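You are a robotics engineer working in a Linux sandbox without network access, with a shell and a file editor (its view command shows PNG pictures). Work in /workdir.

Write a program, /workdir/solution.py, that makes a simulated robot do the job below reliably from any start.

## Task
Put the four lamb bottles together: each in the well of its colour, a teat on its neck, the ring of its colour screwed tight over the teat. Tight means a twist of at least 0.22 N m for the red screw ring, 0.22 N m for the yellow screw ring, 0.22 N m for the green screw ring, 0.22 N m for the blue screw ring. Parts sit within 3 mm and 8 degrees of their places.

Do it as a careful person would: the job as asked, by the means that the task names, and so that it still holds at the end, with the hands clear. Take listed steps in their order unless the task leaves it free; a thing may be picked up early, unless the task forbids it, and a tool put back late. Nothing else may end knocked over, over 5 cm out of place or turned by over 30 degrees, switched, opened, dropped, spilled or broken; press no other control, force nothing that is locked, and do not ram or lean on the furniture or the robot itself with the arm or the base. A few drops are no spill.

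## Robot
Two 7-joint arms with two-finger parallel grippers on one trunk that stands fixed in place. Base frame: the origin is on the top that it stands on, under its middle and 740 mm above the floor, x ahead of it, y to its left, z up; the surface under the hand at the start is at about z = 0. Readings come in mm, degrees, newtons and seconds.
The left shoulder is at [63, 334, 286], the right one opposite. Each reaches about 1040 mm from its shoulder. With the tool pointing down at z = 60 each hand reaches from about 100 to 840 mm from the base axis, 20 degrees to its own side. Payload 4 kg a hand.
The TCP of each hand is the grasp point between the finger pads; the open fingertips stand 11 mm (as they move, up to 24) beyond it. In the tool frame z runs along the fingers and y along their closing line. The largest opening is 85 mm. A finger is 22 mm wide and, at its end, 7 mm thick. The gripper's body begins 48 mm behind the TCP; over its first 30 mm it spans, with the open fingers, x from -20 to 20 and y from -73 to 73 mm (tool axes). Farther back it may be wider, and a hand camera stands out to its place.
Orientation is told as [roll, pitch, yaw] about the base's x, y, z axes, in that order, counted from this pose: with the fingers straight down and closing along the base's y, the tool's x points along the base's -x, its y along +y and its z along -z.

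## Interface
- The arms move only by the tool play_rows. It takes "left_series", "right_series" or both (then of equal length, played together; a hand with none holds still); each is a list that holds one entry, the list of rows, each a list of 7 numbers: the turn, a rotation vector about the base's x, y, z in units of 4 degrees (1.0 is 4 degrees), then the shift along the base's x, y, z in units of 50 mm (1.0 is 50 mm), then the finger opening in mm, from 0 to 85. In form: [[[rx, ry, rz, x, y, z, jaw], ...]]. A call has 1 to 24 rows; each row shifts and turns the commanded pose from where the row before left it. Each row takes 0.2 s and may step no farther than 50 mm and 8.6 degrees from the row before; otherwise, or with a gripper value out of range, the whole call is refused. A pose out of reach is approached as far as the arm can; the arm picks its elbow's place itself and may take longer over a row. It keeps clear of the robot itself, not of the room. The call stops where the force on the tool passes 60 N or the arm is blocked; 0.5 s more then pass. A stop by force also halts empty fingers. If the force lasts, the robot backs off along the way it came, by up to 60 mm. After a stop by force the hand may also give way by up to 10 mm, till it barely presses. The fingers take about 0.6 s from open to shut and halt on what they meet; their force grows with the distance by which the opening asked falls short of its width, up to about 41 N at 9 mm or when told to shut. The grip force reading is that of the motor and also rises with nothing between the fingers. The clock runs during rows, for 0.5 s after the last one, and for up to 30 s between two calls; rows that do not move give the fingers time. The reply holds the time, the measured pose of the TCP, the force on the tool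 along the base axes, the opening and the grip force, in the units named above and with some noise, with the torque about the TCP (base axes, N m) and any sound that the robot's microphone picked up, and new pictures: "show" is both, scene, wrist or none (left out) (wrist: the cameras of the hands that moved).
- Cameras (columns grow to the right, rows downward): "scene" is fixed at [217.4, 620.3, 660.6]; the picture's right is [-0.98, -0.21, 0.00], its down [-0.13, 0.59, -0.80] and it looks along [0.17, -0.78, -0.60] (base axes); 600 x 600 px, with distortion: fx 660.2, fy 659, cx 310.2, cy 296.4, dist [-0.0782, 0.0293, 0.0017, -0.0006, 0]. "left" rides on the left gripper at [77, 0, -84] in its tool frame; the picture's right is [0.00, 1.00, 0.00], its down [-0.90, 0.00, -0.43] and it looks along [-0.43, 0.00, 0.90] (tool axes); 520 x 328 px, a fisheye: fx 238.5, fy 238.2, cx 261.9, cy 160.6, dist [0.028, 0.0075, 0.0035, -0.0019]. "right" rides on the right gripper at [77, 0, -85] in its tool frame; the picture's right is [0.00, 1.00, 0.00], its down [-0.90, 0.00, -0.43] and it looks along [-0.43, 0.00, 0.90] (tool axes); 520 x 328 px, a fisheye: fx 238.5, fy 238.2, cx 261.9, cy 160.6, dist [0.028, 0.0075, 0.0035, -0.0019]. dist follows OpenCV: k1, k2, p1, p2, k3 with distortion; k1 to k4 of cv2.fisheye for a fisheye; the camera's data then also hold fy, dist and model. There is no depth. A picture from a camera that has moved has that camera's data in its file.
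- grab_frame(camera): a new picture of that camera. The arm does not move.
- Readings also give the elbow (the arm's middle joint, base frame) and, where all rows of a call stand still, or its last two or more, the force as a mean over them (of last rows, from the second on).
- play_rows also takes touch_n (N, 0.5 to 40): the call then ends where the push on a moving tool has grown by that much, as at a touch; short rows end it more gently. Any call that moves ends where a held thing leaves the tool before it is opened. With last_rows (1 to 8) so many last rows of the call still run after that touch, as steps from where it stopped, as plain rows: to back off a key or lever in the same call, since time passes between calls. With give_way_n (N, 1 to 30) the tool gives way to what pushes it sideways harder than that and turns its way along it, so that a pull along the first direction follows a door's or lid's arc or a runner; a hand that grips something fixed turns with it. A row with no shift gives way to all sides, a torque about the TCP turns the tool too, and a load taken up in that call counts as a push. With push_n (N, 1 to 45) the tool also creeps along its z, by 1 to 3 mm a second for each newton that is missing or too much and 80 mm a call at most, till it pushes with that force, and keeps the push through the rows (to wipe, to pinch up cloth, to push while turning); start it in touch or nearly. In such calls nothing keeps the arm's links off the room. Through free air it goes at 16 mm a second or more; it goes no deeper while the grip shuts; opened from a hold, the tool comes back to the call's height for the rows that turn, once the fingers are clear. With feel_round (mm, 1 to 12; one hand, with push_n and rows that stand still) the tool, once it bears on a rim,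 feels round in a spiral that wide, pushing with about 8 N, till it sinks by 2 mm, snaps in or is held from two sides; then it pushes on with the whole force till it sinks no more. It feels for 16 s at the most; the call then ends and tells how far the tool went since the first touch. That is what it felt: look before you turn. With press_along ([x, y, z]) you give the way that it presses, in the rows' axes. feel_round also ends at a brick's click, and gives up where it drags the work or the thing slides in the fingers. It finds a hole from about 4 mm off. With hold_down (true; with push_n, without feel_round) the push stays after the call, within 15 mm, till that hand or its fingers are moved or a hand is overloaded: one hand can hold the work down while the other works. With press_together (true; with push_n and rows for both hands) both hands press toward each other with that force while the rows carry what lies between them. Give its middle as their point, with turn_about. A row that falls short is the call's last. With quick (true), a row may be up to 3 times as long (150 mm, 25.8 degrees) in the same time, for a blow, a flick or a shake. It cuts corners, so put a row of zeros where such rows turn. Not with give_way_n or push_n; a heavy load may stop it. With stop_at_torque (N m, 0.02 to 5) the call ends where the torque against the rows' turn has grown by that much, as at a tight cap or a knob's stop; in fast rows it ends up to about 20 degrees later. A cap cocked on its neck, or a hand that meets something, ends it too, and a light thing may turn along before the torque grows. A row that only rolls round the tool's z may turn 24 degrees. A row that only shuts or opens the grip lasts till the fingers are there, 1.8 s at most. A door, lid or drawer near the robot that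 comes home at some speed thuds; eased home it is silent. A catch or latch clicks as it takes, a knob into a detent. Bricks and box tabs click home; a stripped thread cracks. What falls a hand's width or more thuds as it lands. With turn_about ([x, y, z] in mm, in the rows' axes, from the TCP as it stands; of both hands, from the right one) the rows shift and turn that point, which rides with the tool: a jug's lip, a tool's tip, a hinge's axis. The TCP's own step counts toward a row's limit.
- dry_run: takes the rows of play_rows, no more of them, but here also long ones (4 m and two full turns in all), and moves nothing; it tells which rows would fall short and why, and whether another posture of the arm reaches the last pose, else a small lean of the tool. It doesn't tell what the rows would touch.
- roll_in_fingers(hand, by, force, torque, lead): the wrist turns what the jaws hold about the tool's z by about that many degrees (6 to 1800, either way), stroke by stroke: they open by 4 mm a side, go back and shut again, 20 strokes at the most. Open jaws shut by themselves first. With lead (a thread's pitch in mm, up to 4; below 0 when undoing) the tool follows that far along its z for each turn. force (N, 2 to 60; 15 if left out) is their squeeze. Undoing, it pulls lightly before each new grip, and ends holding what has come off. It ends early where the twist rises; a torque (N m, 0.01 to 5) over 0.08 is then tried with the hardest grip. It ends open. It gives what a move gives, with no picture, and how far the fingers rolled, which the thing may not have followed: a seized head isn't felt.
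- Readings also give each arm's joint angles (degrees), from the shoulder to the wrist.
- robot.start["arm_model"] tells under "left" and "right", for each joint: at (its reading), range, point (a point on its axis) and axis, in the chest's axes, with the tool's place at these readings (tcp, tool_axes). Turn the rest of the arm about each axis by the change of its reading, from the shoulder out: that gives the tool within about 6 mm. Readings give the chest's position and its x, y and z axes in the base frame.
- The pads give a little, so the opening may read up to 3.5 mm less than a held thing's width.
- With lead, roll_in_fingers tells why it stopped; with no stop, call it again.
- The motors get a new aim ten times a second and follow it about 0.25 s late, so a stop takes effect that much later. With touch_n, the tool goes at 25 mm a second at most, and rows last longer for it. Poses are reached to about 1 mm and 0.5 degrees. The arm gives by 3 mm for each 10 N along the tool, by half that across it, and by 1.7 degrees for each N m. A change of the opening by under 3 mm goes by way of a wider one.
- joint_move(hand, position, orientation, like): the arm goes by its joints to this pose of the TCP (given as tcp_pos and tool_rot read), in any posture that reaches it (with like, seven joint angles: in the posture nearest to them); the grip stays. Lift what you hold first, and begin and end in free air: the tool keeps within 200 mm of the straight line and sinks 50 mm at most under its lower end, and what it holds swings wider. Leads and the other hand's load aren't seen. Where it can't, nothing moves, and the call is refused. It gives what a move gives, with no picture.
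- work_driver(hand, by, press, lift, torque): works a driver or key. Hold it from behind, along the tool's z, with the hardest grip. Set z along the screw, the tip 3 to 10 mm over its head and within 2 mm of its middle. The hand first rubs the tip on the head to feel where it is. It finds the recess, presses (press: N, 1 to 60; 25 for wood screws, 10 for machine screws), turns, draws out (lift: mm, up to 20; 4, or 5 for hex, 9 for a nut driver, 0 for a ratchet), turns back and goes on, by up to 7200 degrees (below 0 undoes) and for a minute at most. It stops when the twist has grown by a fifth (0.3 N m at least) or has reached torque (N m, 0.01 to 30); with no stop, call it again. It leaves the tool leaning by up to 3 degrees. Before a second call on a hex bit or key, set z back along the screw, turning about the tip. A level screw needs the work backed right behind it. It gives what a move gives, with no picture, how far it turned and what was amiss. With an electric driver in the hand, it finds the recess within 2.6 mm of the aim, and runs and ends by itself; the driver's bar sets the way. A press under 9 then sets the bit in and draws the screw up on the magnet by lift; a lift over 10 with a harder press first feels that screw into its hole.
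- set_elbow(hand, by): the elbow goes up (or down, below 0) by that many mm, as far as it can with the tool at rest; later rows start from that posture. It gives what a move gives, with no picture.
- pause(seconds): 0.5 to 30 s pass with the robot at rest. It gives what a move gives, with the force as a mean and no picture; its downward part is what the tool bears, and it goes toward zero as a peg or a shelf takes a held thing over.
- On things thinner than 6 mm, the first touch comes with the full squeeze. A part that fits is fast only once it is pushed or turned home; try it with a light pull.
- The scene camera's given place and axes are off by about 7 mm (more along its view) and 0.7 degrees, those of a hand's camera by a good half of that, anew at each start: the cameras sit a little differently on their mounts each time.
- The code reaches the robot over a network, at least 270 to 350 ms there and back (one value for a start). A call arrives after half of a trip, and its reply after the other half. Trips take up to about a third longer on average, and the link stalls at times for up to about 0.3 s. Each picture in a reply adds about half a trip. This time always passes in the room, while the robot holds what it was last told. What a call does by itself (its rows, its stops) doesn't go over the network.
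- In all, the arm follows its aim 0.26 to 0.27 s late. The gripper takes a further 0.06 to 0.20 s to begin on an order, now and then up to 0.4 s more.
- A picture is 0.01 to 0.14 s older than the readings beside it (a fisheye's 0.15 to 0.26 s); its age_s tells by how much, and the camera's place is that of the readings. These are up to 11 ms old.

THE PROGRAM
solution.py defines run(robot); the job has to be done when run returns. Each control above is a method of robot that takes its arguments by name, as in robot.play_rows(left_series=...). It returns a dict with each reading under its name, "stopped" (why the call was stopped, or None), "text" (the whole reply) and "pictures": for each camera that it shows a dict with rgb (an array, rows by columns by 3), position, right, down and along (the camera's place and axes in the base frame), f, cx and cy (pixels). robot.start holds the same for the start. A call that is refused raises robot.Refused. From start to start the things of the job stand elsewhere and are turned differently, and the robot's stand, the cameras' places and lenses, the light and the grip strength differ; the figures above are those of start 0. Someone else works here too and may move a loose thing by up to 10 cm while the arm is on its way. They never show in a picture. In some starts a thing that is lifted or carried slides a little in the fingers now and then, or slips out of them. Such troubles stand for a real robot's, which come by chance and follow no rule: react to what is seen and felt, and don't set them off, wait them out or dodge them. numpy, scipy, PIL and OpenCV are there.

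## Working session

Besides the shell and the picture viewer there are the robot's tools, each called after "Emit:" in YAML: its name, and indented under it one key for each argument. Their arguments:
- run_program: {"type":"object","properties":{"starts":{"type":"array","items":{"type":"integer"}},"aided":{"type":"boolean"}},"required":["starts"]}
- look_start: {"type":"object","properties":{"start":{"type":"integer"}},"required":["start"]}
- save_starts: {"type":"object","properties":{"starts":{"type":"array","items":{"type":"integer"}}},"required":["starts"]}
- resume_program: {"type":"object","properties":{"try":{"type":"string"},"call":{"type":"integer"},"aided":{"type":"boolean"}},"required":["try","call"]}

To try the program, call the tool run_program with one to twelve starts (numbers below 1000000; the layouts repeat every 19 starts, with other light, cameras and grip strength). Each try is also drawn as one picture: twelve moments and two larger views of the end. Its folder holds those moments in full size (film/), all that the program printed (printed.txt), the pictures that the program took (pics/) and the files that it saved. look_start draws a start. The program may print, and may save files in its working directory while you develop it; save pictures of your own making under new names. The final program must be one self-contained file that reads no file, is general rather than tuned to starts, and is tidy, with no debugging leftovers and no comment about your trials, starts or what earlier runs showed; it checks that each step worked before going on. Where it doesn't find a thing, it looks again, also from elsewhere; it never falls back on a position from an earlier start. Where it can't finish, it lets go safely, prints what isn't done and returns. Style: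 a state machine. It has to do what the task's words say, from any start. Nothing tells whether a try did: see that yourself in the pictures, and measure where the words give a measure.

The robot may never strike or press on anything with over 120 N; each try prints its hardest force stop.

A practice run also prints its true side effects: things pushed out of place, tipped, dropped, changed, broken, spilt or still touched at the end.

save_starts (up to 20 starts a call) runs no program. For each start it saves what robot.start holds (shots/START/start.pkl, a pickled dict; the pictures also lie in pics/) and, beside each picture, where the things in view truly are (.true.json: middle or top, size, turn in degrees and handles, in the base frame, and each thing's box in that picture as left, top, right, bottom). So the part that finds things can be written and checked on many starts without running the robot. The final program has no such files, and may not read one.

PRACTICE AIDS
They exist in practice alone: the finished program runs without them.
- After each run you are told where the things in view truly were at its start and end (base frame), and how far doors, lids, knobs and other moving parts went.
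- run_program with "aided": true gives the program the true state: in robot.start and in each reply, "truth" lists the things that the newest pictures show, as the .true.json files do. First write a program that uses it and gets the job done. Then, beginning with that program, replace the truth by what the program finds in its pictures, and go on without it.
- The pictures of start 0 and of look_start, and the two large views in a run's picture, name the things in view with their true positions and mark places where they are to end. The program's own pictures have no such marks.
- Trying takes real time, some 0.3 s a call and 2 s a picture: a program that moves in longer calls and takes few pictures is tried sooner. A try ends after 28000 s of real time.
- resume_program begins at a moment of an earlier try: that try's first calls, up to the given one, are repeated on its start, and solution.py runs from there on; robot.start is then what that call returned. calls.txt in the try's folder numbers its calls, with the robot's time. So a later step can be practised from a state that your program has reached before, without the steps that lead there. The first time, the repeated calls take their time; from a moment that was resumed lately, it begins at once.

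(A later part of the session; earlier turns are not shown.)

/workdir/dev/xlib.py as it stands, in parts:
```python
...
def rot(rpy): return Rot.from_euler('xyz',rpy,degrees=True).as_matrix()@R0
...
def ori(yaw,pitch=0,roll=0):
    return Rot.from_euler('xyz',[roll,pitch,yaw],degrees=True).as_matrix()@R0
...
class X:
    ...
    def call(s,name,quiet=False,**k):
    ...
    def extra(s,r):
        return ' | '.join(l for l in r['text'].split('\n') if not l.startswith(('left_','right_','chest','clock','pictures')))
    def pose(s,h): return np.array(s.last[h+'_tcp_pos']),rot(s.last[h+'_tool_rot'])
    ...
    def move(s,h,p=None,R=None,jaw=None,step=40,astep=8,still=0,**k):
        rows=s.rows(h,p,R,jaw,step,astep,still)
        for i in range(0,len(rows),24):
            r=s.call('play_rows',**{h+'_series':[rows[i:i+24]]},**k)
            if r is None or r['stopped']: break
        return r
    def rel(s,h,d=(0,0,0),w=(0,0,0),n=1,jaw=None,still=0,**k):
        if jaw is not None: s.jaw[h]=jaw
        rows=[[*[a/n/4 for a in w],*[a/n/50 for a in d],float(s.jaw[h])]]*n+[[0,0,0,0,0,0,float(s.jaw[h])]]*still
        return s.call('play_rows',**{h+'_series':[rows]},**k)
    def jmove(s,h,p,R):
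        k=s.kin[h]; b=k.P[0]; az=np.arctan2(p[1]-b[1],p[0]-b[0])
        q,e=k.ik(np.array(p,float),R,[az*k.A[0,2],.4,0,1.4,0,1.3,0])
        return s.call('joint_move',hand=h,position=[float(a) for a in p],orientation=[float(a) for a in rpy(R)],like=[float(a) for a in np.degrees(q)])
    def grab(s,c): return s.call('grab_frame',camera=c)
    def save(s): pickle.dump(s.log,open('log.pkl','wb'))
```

View /workdir/tmp/a.png

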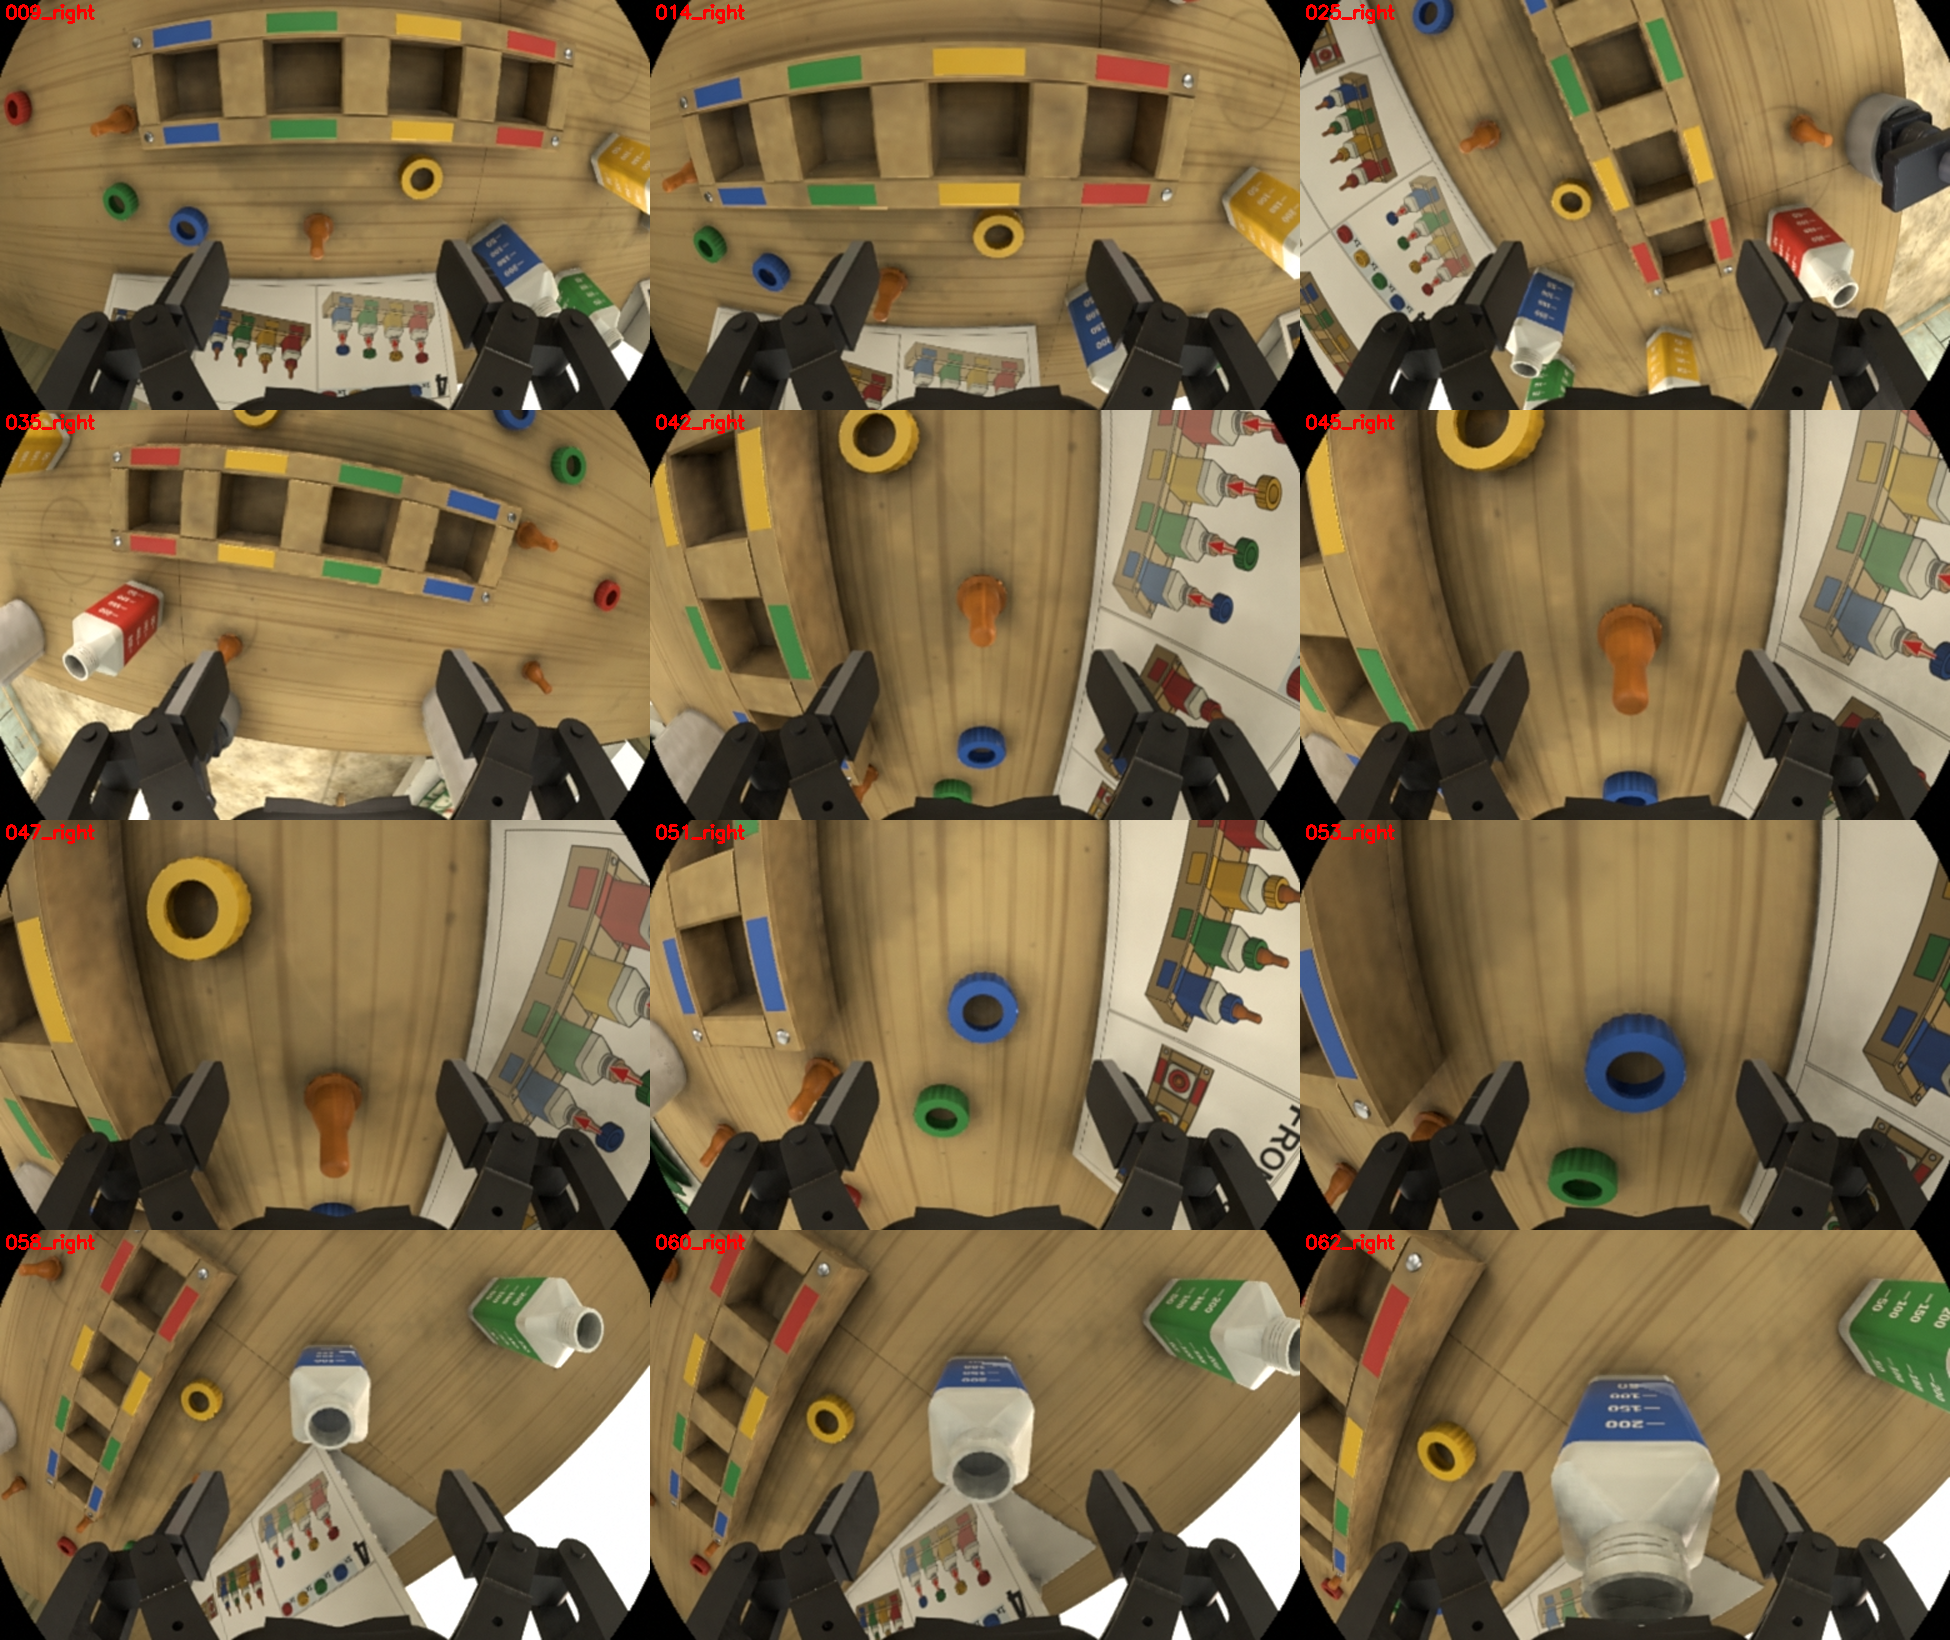

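```bash
cd /workdir; cat > dev/vis0.py <<'E'
import sys; sys.path.insert(0,'dev')
from xlib import *
import cv2
from scipy.optimize import least_squares
from scipy.ndimage import map_coordinates
def proj(pic,P,cal=np.zeros(6),intr=np.zeros(4)):
    A=np.array([pic['right'],pic['down'],pic['along']])
    c=(np.asarray(P,float)-pic['position'])@A.T
    c=(c-cal[:3])@Rot.from_rotvec(cal[3:6],degrees=True).as_matrix()
    k=pic['dist']
    if pic['model']=='fisheye':
        r=np.hypot(c[...,0],c[...,1])+1e-9; th=np.arctan2(r,c[...,2]); t2=th*th
        s=th*(1+t2*(k[0]+intr[3]+t2*(k[1]+t2*(k[2]+t2*k[3]))))/r
        u,v=c[...,0]*s,c[...,1]*s
    else:
        x,y=c[...,0]/c[...,2],c[...,1]/c[...,2]; r2=x*x+y*y; g=1+r2*(k[0]+r2*(k[1]+r2*k[4]))
        u=x*g+2*k[2]*x*y+k[3]*(r2+2*x*x); v=y*g+k[2]*(r2+2*y*y)+2*k[3]*x*y
    return np.stack([u*pic['f']*(1+intr[0])+pic['cx']+intr[1],v*pic['fy']*(1+intr[0])+pic['cy']+intr[2]],-1)
def samp(im,uv): return np.stack([map_coordinates(im[...,c].astype(float),[uv[...,1],uv[...,0]],order=1,mode='constant') for c in range(3)],-1)
def loadpics(run):
    log=pickle.load(open(f'runs/{run}/log.pkl','rb')); out=[]; last=None
    for n,k,r in log:
        if 'left_tcp_pos' in r: last=r
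        for c,p in r['pictures'].items():
            p=dict(p); p['cam']=c; p['read']=last; p['truth']=r.get('truth'); out.append(p)
    return out
E
cat > dev/ba1.py <<'E'
from vis0 import *
np.set_printoptions(precision=3,suppress=True,linewidth=200)
pics=[p for p in loadpics('003_start4') if p['cam']=='right'][1:]
for p in pics[:9]:
    R=rot(p['read']['right_tool_rot']); print((p['position']-p['read']['right_tcp_pos'])@R, p['along']@R,p['age_s'])
def model(g):
    x,y,yaw,z,pitch,off,L,W=g
    P=[];N=[];I=[]
    for i in range(4):
        for s in(-1,1):
            c=np.array([(i-1.5)*pitch,s*off])
            for e in(-1,1):
                for t in np.linspace(-.42,.42,8): P.append(c+[t*L,e*W/2]);N.append([0,e]);I.append(i)
                for t in np.linspace(-.25,.25,3): P.append(c+[e*L/2,t*W]);N.append([e,0]);I.append(i)
    R=Rot.from_euler('z',yaw,degrees=True).as_matrix()
    P=np.c_[np.array(P),np.zeros(len(P))]@R.T+[x,y,z]; N=np.c_[np.array(N),np.zeros(len(N))]@R.T
    return P,N,np.array(I)
def hue_ok(c,I):
    hsv=cv2.cvtColor((c[None]/255).astype(np.float32),cv2.COLOR_RGB2HSV)[0]
    h0=np.array([2,46,125,220])[I]
    return (np.abs((hsv[:,0]-h0+180)%360-180)<20)&(hsv[:,1]>np.array([.5,.62,.3,.3])[I])&(hsv[:,2]>.25)
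def meas(p,g,cal,intr,w):
    P,N,I=model(g); uv=proj(p,P,cal,intr); T=proj(p,P+np.cross(N,[0,0,1])*.5,cal,intr)-uv; n=np.c_[T[:,1],-T[:,0]]; n/=np.linalg.norm(n,axis=1)[:,None]
    n*=np.sign(((proj(p,P+N*.5,cal,intr)-uv)*n).sum(1))[:,None]
    s=np.arange(-w,w+.01,.25); c=samp(p['rgb'],uv[:,None]+s[None,:,None]*n[:,None])
    a=c[:,:3].mean(1);b=c[:,-3:].mean(1)
    ok=hue_ok(a,I)&(b.sum(1)>200)&(np.linalg.norm(a-b,axis=1)>40)&~hue_ok(b,I)&(b[:,0]>b[:,2]*1.3)
    f=((c-b[:,None])*(a-b)[:,None]).sum(2)/(((a-b)**2).sum(1)[:,None]+1e-6)
    d=f.mean(1)*2*w-w
    return ok,uv+d[:,None]*n,n
# init from blobs
def cents(p):
    hsv=cv2.cvtColor((p['rgb']/255).astype(np.float32),cv2.COLOR_RGB2HSV);out=[]
    for i in range(4):
        m=hue_ok(p['rgb'].reshape(-1,3).astype(float),np.full(520*328,i)).reshape(328,520)
        n,l,st,c=cv2.connectedComponentsWithStats(m.astype(np.uint8)); out.append(c[1:][st[1:,4]>40])
    return out
C=[cents(p) for p in pics[:8]]
def r0(v):
    x,y,yaw,z,pitch,off=v[:6];R=Rot.from_euler('z',yaw,degrees=True).as_matrix();o=[]
    for p,c in zip(pics,C):
        for i in range(4):
            for s in(-1,1):
                uv=proj(p,R@[(i-1.5)*pitch,s*off,0]+[x,y,z],v[6:])
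                if len(c[i])==0: continue
                d=c[i]-uv;o.append(d[np.argmin((d**2).sum(1))])
    return np.r_[np.ravel(o),v[6:9]/4,v[9:]/.5]
v=np.r_[270,-130,-90,40,85,37,np.zeros(6)]
for fs in(10,3,1): v=least_squares(r0,v,loss='cauchy',f_scale=fs).x
print(v)
for free in (0,1):
  g=np.r_[v[:6],47,13];cal=v[6:];intr=np.zeros(4)
  for w in(4,3,3):
    M=[meas(p,g,cal,intr,w) for p in pics]
    def res(u,split=False):
        P,_,_=model(u[:8]);o=[(((proj(p,P,u[8:14],u[14:]*free)-m[1])*m[2]).sum(1))[m[0]] for p,m in zip(pics,M)]
        return o if split else np.r_[np.concatenate(o),u[14:]*.01]
    s=least_squares(res,np.r_[g,cal,intr],loss='cauchy',f_scale=.3);u=s.x;g,cal,intr=u[:8],u[8:14],u[14:]*free
  print(g,cal,intr); print(np.sqrt(np.diag(np.linalg.inv(s.jac.T@s.jac)))*.15)
  print([(len(o),round(float(np.median(np.abs(o))),2)) for o in res(u,True) if len(o)])
pickle.dump((g,cal,intr),open('tmp/ba1.pkl','wb'))
E
python3 dev/ba1.py
```

```text
[ 76.947  -0.013 -84.166] [-0.43   0.001  0.903] 0.25
[ 76.947  -0.213 -84.266] [-0.43   0.001  0.903] 0.226
[ 77.      0.082 -84.7  ] [-0.43   0.001  0.903] 0.252
[ 76.642   0.291 -84.403] [-0.429  0.     0.903] 0.229
[ 76.914  -0.156 -84.166] [-0.432  0.     0.902] 0.235
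[ 76.858   0.096 -84.335] [-0.429 -0.001  0.903] 0.235
[ 76.594  -0.008 -84.   ] [-0.431 -0.001  0.902] 0.225
[ 76.701  -0.022 -84.801] [-0.428 -0.002  0.904] 0.227
[ 76.753  -0.2   -84.434] [-0.429 -0.001  0.903] 0.244
[ 264.732 -104.619  -89.871   54.242   87.673   38.316   -1.263    6.55     0.769   -0.355   -0.059    0.097]
[ 264.765 -104.567  -90.043   48.038   88.039   38.186   47.979   14.007] [-1.612  4.032  7.634 -0.195 -0.063  0.213] [0. 0. 0. 0.]
[ 0.012  0.013  0.006  2.585  0.01   0.009  0.018  0.017  0.028  1.11   2.33   0.008  0.006  0.006 15.    15.    15.    15.   ]
[(176, 0.33), (176, 0.18), (176, 0.18), (176, 0.16), (138, 0.26), (126, 0.3), (176, 0.21), (125, 0.2), (78, 0.13), (33, 0.23), (36, 0.38), (48, 0.11), (13, 0.28), (152, 0.19), (143, 0.19), (74, 0.31)]
[ 264.779 -104.567  -90.046   44.43    88.014   38.176   47.959   13.995] [-1.763  2.347 10.873 -0.091 -0.269  0.206] [ 0.001 -0.998 -0.514 -0.001]
[0.013 0.013 0.006 2.62  0.011 0.009 0.019 0.018 0.048 1.127 2.366 0.021 0.037 0.006 0.    0.182 0.096 0.   ]
[(176, 0.33), (176, 0.18), (175, 0.18), (176, 0.17), (138, 0.27), (126, 0.29), (176, 0.24), (126, 0.22), (80, 0.14), (33, 0.28), (36, 0.35), (49, 0.16), (14, 0.17), (150, 0.19), (140, 0.17), (73, 0.25)]
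```

```bash
cd /workdir; cat > dev/o1.py <<'E'
from vis0 import *
g,cal,intr=pickle.load(open('tmp/ba1.pkl','rb'))
pics=[p for p in loadpics('003_start4') if p['cam']=='right'][1:]
R=Rot.from_euler('z',g[2],degrees=True).as_matrix()
out=[]
for k in (2,3,6):
    a,b=np.meshgrid(np.arange(-200,200,.2),np.arange(-60,60,.2))
    P=np.stack([a,b,0*a],-1)@R.T+[g[0],g[1],g[3]]
    uv=proj(pics[k],P,cal,intr).astype(np.float32)
    im=cv2.remap(pics[k]['rgb'],uv[...,0],uv[...,1],cv2.INTER_CUBIC)[...,::-1].copy()
    for i in range(4):
        for sx in(-1,1):
            for sy in(-1,1):
                cv2.circle(im,(int(((i-1.5)*88+sx*27+200)*5),int((sy*27+60)*5)),2,(255,255,0),-1)
    for sx in(-1,1):
        for sy in(-1,1): cv2.circle(im,(int((sx*180+200)*5),int((sy*47+60)*5)),2,(255,255,0),-1)
    out.append(im)
cv2.imwrite('tmp/a.png',np.vstack(out))
E
python3 dev/o1.py
```

```text
(no output)
```

View /workdir/tmp/a.png

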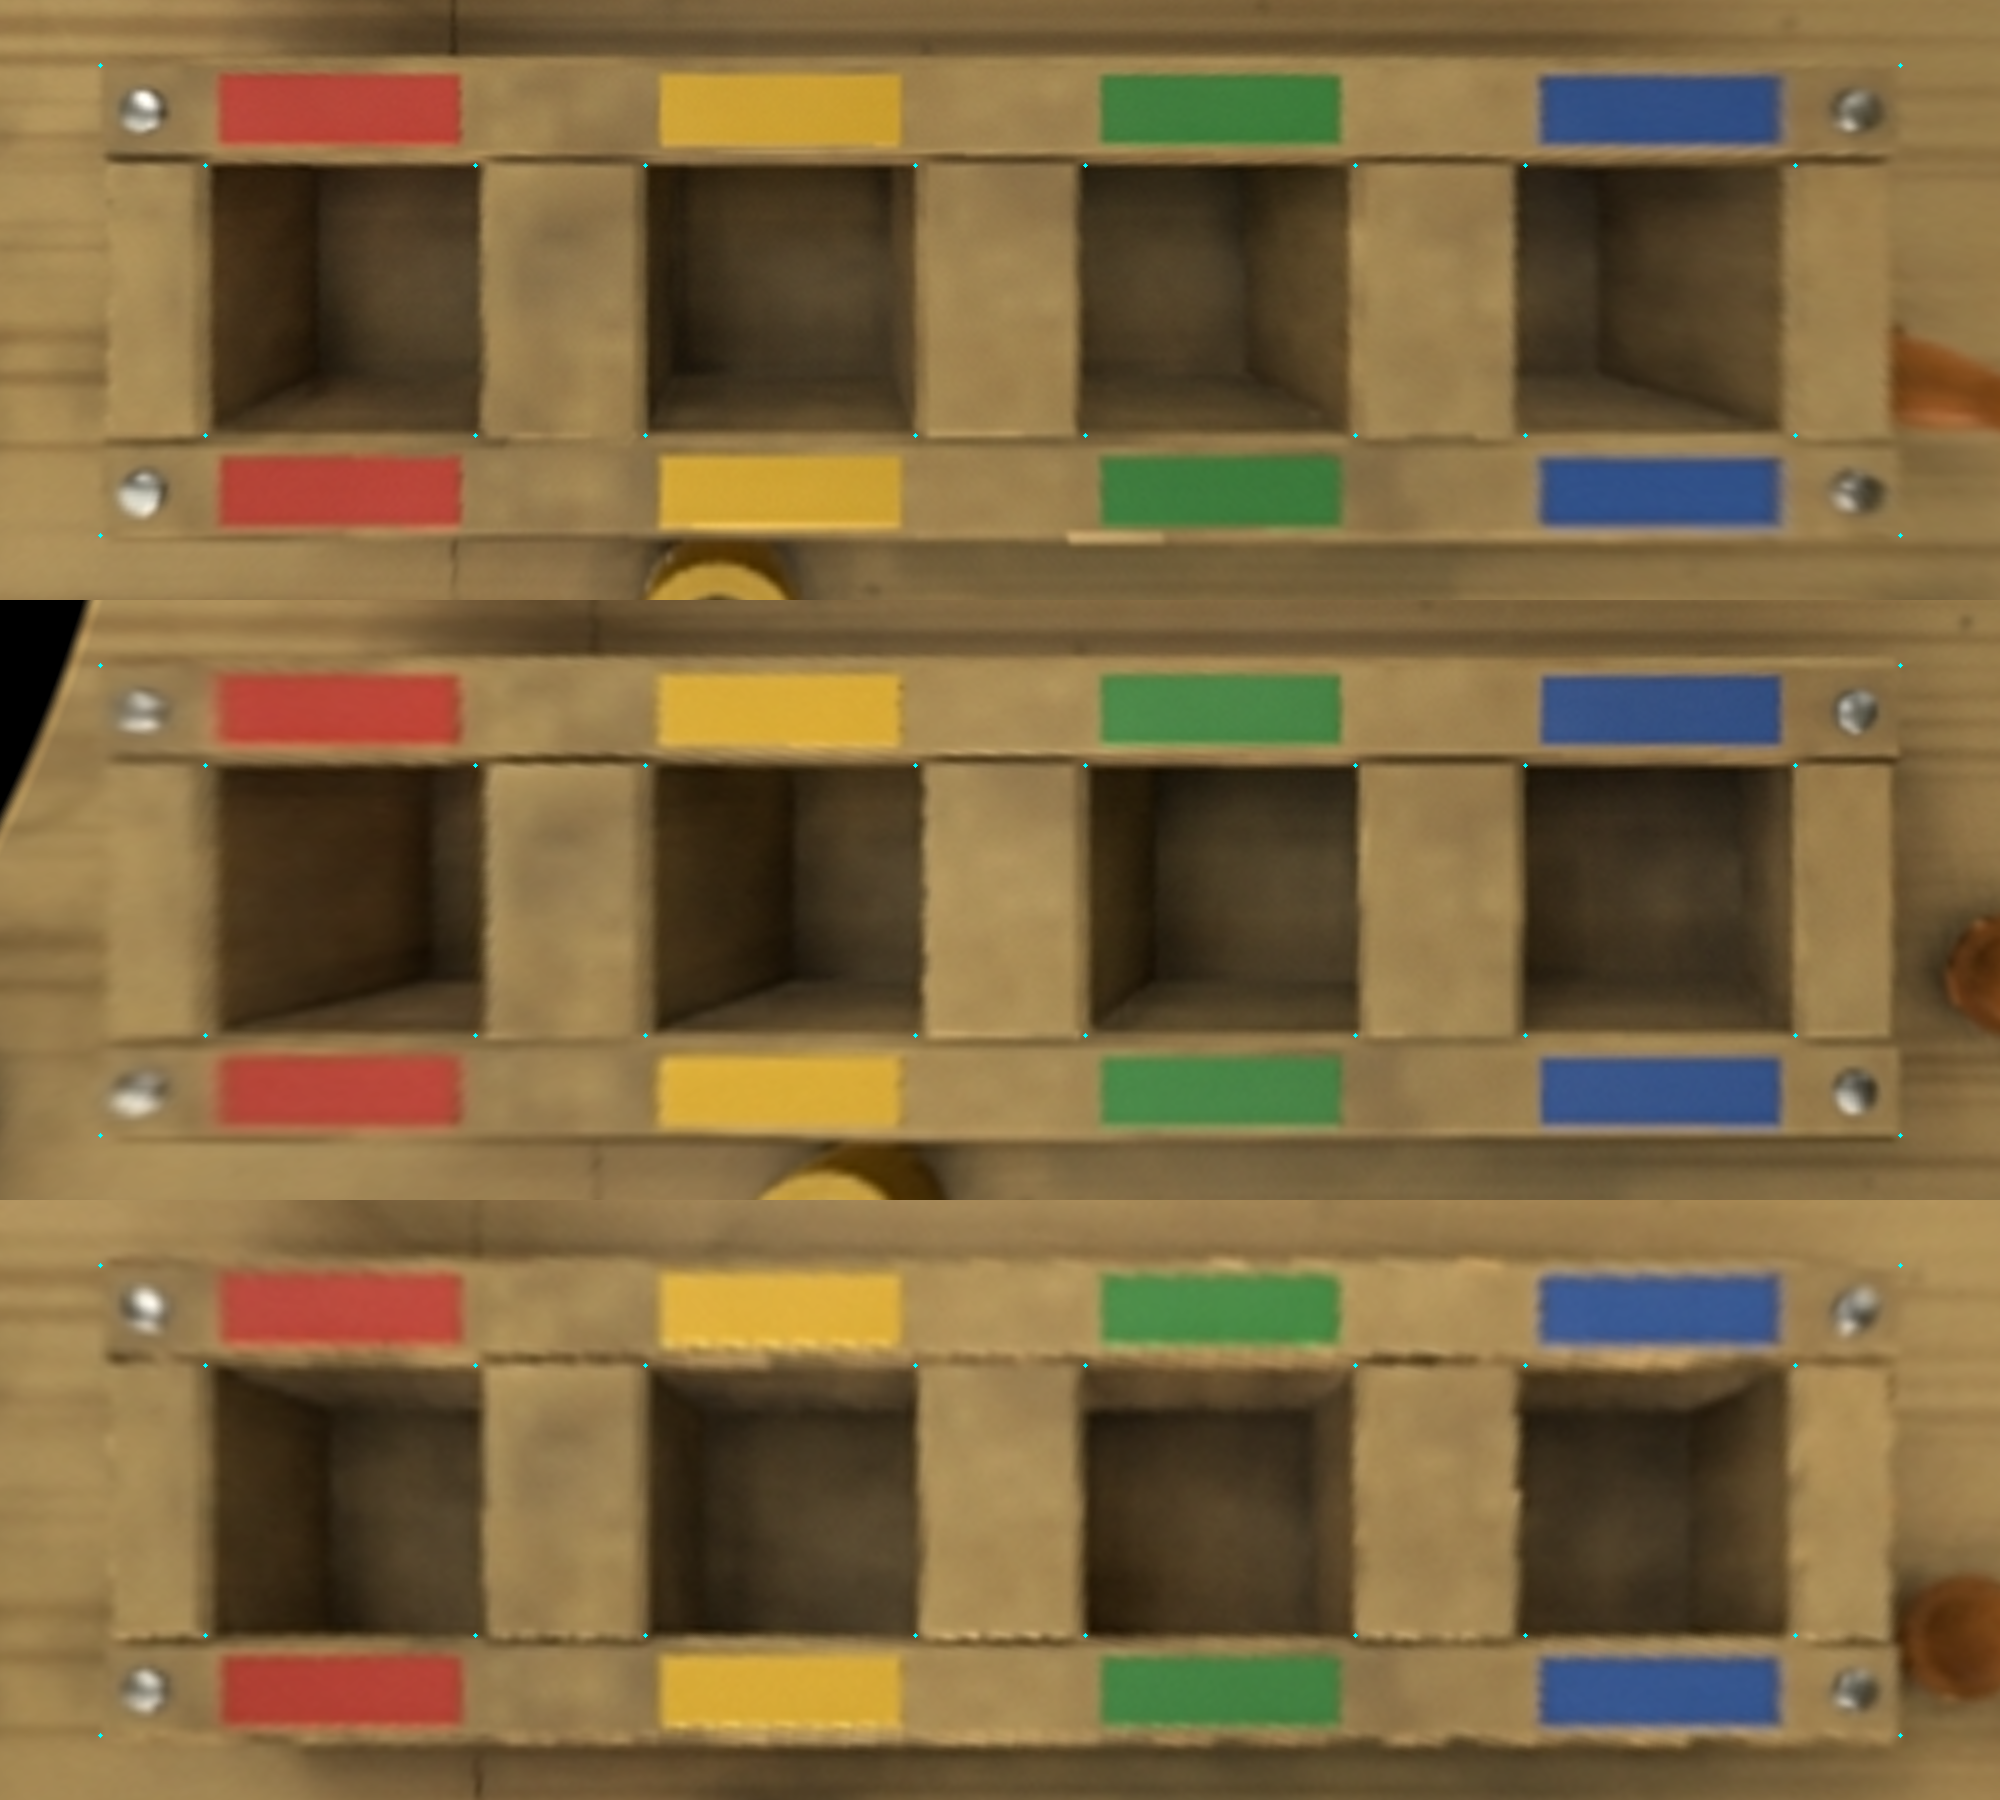

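```bash
cd /workdir; sed -i "s/if not l.startswith(('left_','right_','chest','clock','pictures'))/if not l.startswith(('left_','right_','chest','clock','pictures','left joints allow','right joints allow','taken'))/" dev/xlib.py
cat >> dev/xlib.py <<'E'
    def fine(s,h,p,R,n=2):
        for i in range(n): s.move(h,p,R,still=1)
    def tr(s,name,near=None):
        for t in s.log[-1][2].get('truth',[]):
            if t['name']==name and (near is None or np.hypot(*(np.array(t['centre'][:2])-near[:2]))<60): print('    TRUTH',t)
E
cat > dev/x2.py <<'E'
def run(robot):
    x=X(robot); h='left'
    try:
        x.move('right',[400,-520,330])
        x.jmove(h,[330,-60,260],ori(-30))
        for p,o in [([330,-100,180],ori(0)),([300,-100,160],ori(0,25)),([330,-100,160],ori(0,-25)),([300,-60,160],ori(-45,0,25)),([280,-100,180],ori(-90)),([230,-100,200],ori(-170)),([250,-100,200],ori(-170,-25))]:
            x.move(h,p,o,still=1); x.grab(h)
        x.move(h,[380,-100,220],ori(-90))
        x.move(h,[327,210,220],ori(-46)); x.grab(h)
        x.fine(h,[327,210,88],ori(-46),3); x.grab(h)
        x.rel(h,jaw=0,still=2); x.grab(h); x.tr('yellow bottle')
        x.move(h,[327,210,240],ori(-46)); x.call('pause',seconds=1); print(x.last['text'])
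        W=np.array([264.8,-60.6,0])
        x.move(h,W+[0,0,240],ori(-90)); x.grab(h)
        x.fine(h,W+[0,0,150],ori(-90),3); x.grab(h); x.tr('yellow bottle')
        x.rel(h,[0,0,-20],n=4,touch_n=8)
        x.rel(h,[0,0,-45],n=9,touch_n=8); x.grab(h); x.tr('yellow bottle')
        x.rel(h,jaw=70,still=2); x.grab(h); x.tr('yellow bottle')
        x.move(h,W+[0,0,170],ori(-90),still=1); x.grab(h)
        x.move(h,W+[0,0,220],ori(-90),still=1); x.grab(h)
        T=np.array([410,-141,0.])
        x.move(h,T+[0,0,220],ori(-90),jaw=40)
        x.fine(h,T+[0,0,52],ori(-90)); x.grab(h)
        x.rel(h,jaw=0,still=2); x.grab(h); x.tr('rubber teat',T)
        x.move(h,T+[0,0,230],ori(-90))
        # side view of the held teat by the other hand
        x.move('right',[410,-330,250],ori(90-360,0)) if False else None
        x.jmove('right',[360,-330,250],ori(80,-40))
        x.move('right',[400,-230,250],ori(80,-60),still=1); x.grab('right')
        x.move('right',[360,-400,280],ori(80,-40))
        x.move(h,W+[0,0,230],ori(-90),still=1); x.grab(h)
        x.fine(h,W+[0,0,195],ori(-90),3); x.grab(h); x.tr('rubber teat',W)
        x.rel(h,[0,0,-24],n=12,touch_n=4); x.grab(h); x.tr('rubber teat',W)
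        x.rel(h,jaw=40,still=2); x.grab(h); x.tr('rubber teat',W)
        x.move(h,W+[0,0,240],ori(-90),still=1); x.grab(h)
        G=np.array([355,-45,0.])
        x.move(h,G+[0,0,240],ori(-180),jaw=60)
        x.move(h,G+[0,0,100],ori(-180),still=1); x.grab(h)
        x.move(h,G+[0,0,26],ori(-180),touch_n=8)
        x.fine(h,G+[0,0,25],ori(-180)); x.grab(h); x.grab('scene')
        x.rel(h,jaw=0,still=2); x.grab(h); x.tr('yellow screw ring')
        x.move(h,G+[0,0,230],ori(-180))
        x.move(h,W+[0,0,230],ori(-90),still=1); x.grab(h)
        x.fine(h,W+[0,0,215],ori(-90),2); x.grab(h); x.tr('yellow screw ring')
        x.fine(h,W+[0,0,175],ori(-90),2); x.grab(h); x.tr('yellow screw ring')
        x.rel(h,[0,0,-36],n=18,touch_n=5); x.grab(h); x.tr('yellow screw ring')
        r=x.call('roll_in_fingers',hand=h,by=900,force=15,torque=0.3,lead=3); print(r['text']); x.grab(h); x.tr('yellow screw ring'); x.tr('rubber teat',W)
        x.move(h,W+[0,0,230],None,still=1); x.grab(h)
    finally: x.save()
E
cat dev/xlib.py dev/x2.py > solution.py
```

```text
(no output)
```

Emit:
run_program:
  starts: [4]
  aided: true

```text
start 4: the program ran to its end; ended at 119 s after 90 calls; force stops 2, the hardest at 70 N; side effects: none; picture: runs/004_start4/film.png
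truly, at the start (base frame, mm): red bottle middle [139.0, 73.0, 64.0], turned -101.0 degrees; rubber teat middle [410.0, -141.0, 27.0], turned 150.0 degrees; yellow bottle middle [327.0, 210.0, 64.0], turned -136.0 degrees; rubber teat middle [291.0, -332.0, 27.0], turned -73.0 degrees; green bottle middle [519.0, 217.0, 64.0], turned 94.0 degrees; rubber teat middle [107.0, -37.0, 27.0], turned -158.0 degrees; blue bottle middle [439.0, 58.0, 64.0], turned 131.0 degrees; rubber teat middle [126.0, -426.0, 27.0], turned -76.0 degrees; red screw ring middle [255.0, -506.0, 9.0], turned 80.0 degrees; yellow screw ring middle [355.0, -45.0, 9.0], turned -99.0 degrees; green screw ring middle [381.0, -362.0, 9.0], turned -159.0 degrees; blue screw ring middle [410.0, -279.0, 9.0], turned -156.0 degrees; bottle leaflet middle [579.0, -208.0, 133.0], turned -88.0 degrees; scrap tray middle [370.0, 410.0, 15.0], turned -90.0 degrees
truly, at the end (base frame, mm): red bottle middle [139.0, 73.0, 64.0], turned -101.0 degrees; rubber teat middle [265.0, -61.0, 159.0], turned 150.0 degrees; yellow bottle middle [266.0, -61.0, 74.0], turned 180.0 degrees; rubber teat middle [291.0, -332.0, 27.0], turned -73.0 degrees; green bottle middle [519.0, 217.0, 64.0], turned 94.0 degrees; rubber teat middle [107.0, -37.0, 27.0], turned -158.0 degrees; blue bottle middle [439.0, 58.0, 64.0], turned 131.0 degrees; rubber teat middle [126.0, -426.0, 27.0], turned -76.0 degrees; red screw ring middle [255.0, -506.0, 9.0], turned 80.0 degrees; yellow screw ring middle [355.0, -45.0, 9.0], turned -99.0 degrees; green screw ring middle [381.0, -362.0, 9.0], turned -159.0 degrees; blue screw ring middle [410.0, -279.0, 9.0], turned -156.0 degrees; bottle leaflet middle [579.0, -208.0, 133.0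], turned -88.0 degrees
'size': [41.0, 41.0, 17.0], 'yaw': -99.0, 'tilt': 0, 'foot_top_z': [0.0, 17.0]}
85 play_rows left t 114.2 rt 2.4 [264.2, -65.8, 209.9] [1.5, -1.6, -90.0] F [-0.2, 0.8, 3.9] M [0.05, 0.02, 0.05] o 0.0 16.8 q [21, 67, -104, 96, 67, 100, 148] stopped in row 3 (left hand): the force on the tool changed by as much as was asked; the commanded pose now lies on the row's line, as far along as the tool got stops so far: 2, the hardest at 70 N | stopped in row 3 (left hand): the force on the tool changed by as much as was asked; the commanded pose now lies on the row's line, as far along as the tool got
86 grab_frame rt 1.2 
    TRUTH {'name': 'yellow screw ring', 'centre': [355.0, -45.0, 9.0], 'size': [41.0, 41.0, 17.0], 'yaw': -99.0, 'tilt': 0, 'foot_top_z': [0.0, 17.0]}
87 roll_in_fingers left t 116.9 rt 2.2 [263.9, -65.1, 211.0] [1.5, -1.6, -90.0] F [-0.1, 1.2, -0.6] M [0.04, 0.03, 0.01] o 0.0 17.2 q [21, 67, -104, 96, 67, 100, 148] the jaws are shut, and hold nothing stops so far: 2, the hardest at 70 N | fingers rolled: 0.0 | strokes: 0 | stopped: the jaws are shut, and hold nothing
clock: 116.9
left_tcp_pos: [263.9, -65.1, 211.0]
left_tool_rot: [1.5, -1.6, -90.0]
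left_force: [-0.1, 1.2, -0.6]
left_mean force: [-0.23, -0.1, 0.47]
left_moment: [0.04, 0.03, 0.01]
left_opening: 0.0
left_gripper_force: 17.2
left_joint angles: [21.3, 66.7, -103.9, 95.7, 67.2, 99.7, 148.2]
left_elbow: [422.5, 202.8, 456.4]
right_tcp_pos: [360.6, -400.2, 280.3]
right_tool_rot: [0.0, -40.0, 80.4]
right_force: [0.5, 0.3, -0.5]
right_mean force: [0.1, -0.13, 0.16]
right_moment: [-0.01, -0.02, -0.01]
right_opening: 85.2
right_gripper_force: 0.0
right_joint angles: [-42.5, 15.8, 3.3, 107.7, -32.3, 84.1, -42.3]
right_elbow: [140.6, -411.0, 690.7]
chest position: [-0.2, -0.2, 285.9]
chest axes: [[1.0, 0.0, 0.0], [0.0, 1.0, 0.0], [0.0, 0.0, 1.0]]
stops so far: 2, the hardest at 70 N
fingers rolled: 0.0
strokes: 0
stopped: the jaws are shut, and hold nothing
88 grab_frame rt 1.0 
    TRUTH {'name': 'yellow screw ring', 'centre': [355.0, -45.0, 9.0], 'size': [41.0, 41.0, 17.0], 'yaw': -99.0, 'tilt': 0, 'foot_top_z': [0.0, 17.0]}
    TRUTH {'name': 'rubber teat', 'centre': [265.0, -61.0, 159.0], 'size': [30.0, 30.0, 54.0], 'yaw': 150.0, 'tilt': 0, 'foot_top_z': [132.0, 186.0]}
89 play_rows left t 118.6 rt 1.0 [265.5, -60.1, 229.5] [1.5, -1.7, -90.0] F [1.2, 0.2, 0.3] M [-0.02, -0.02, 0.03] o 0.0 16.8 q [21, 65, -105, 94, 65, 101, 149]  stops so far: 2, the hardest at 70 N
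90 grab_frame rt 0.9
```

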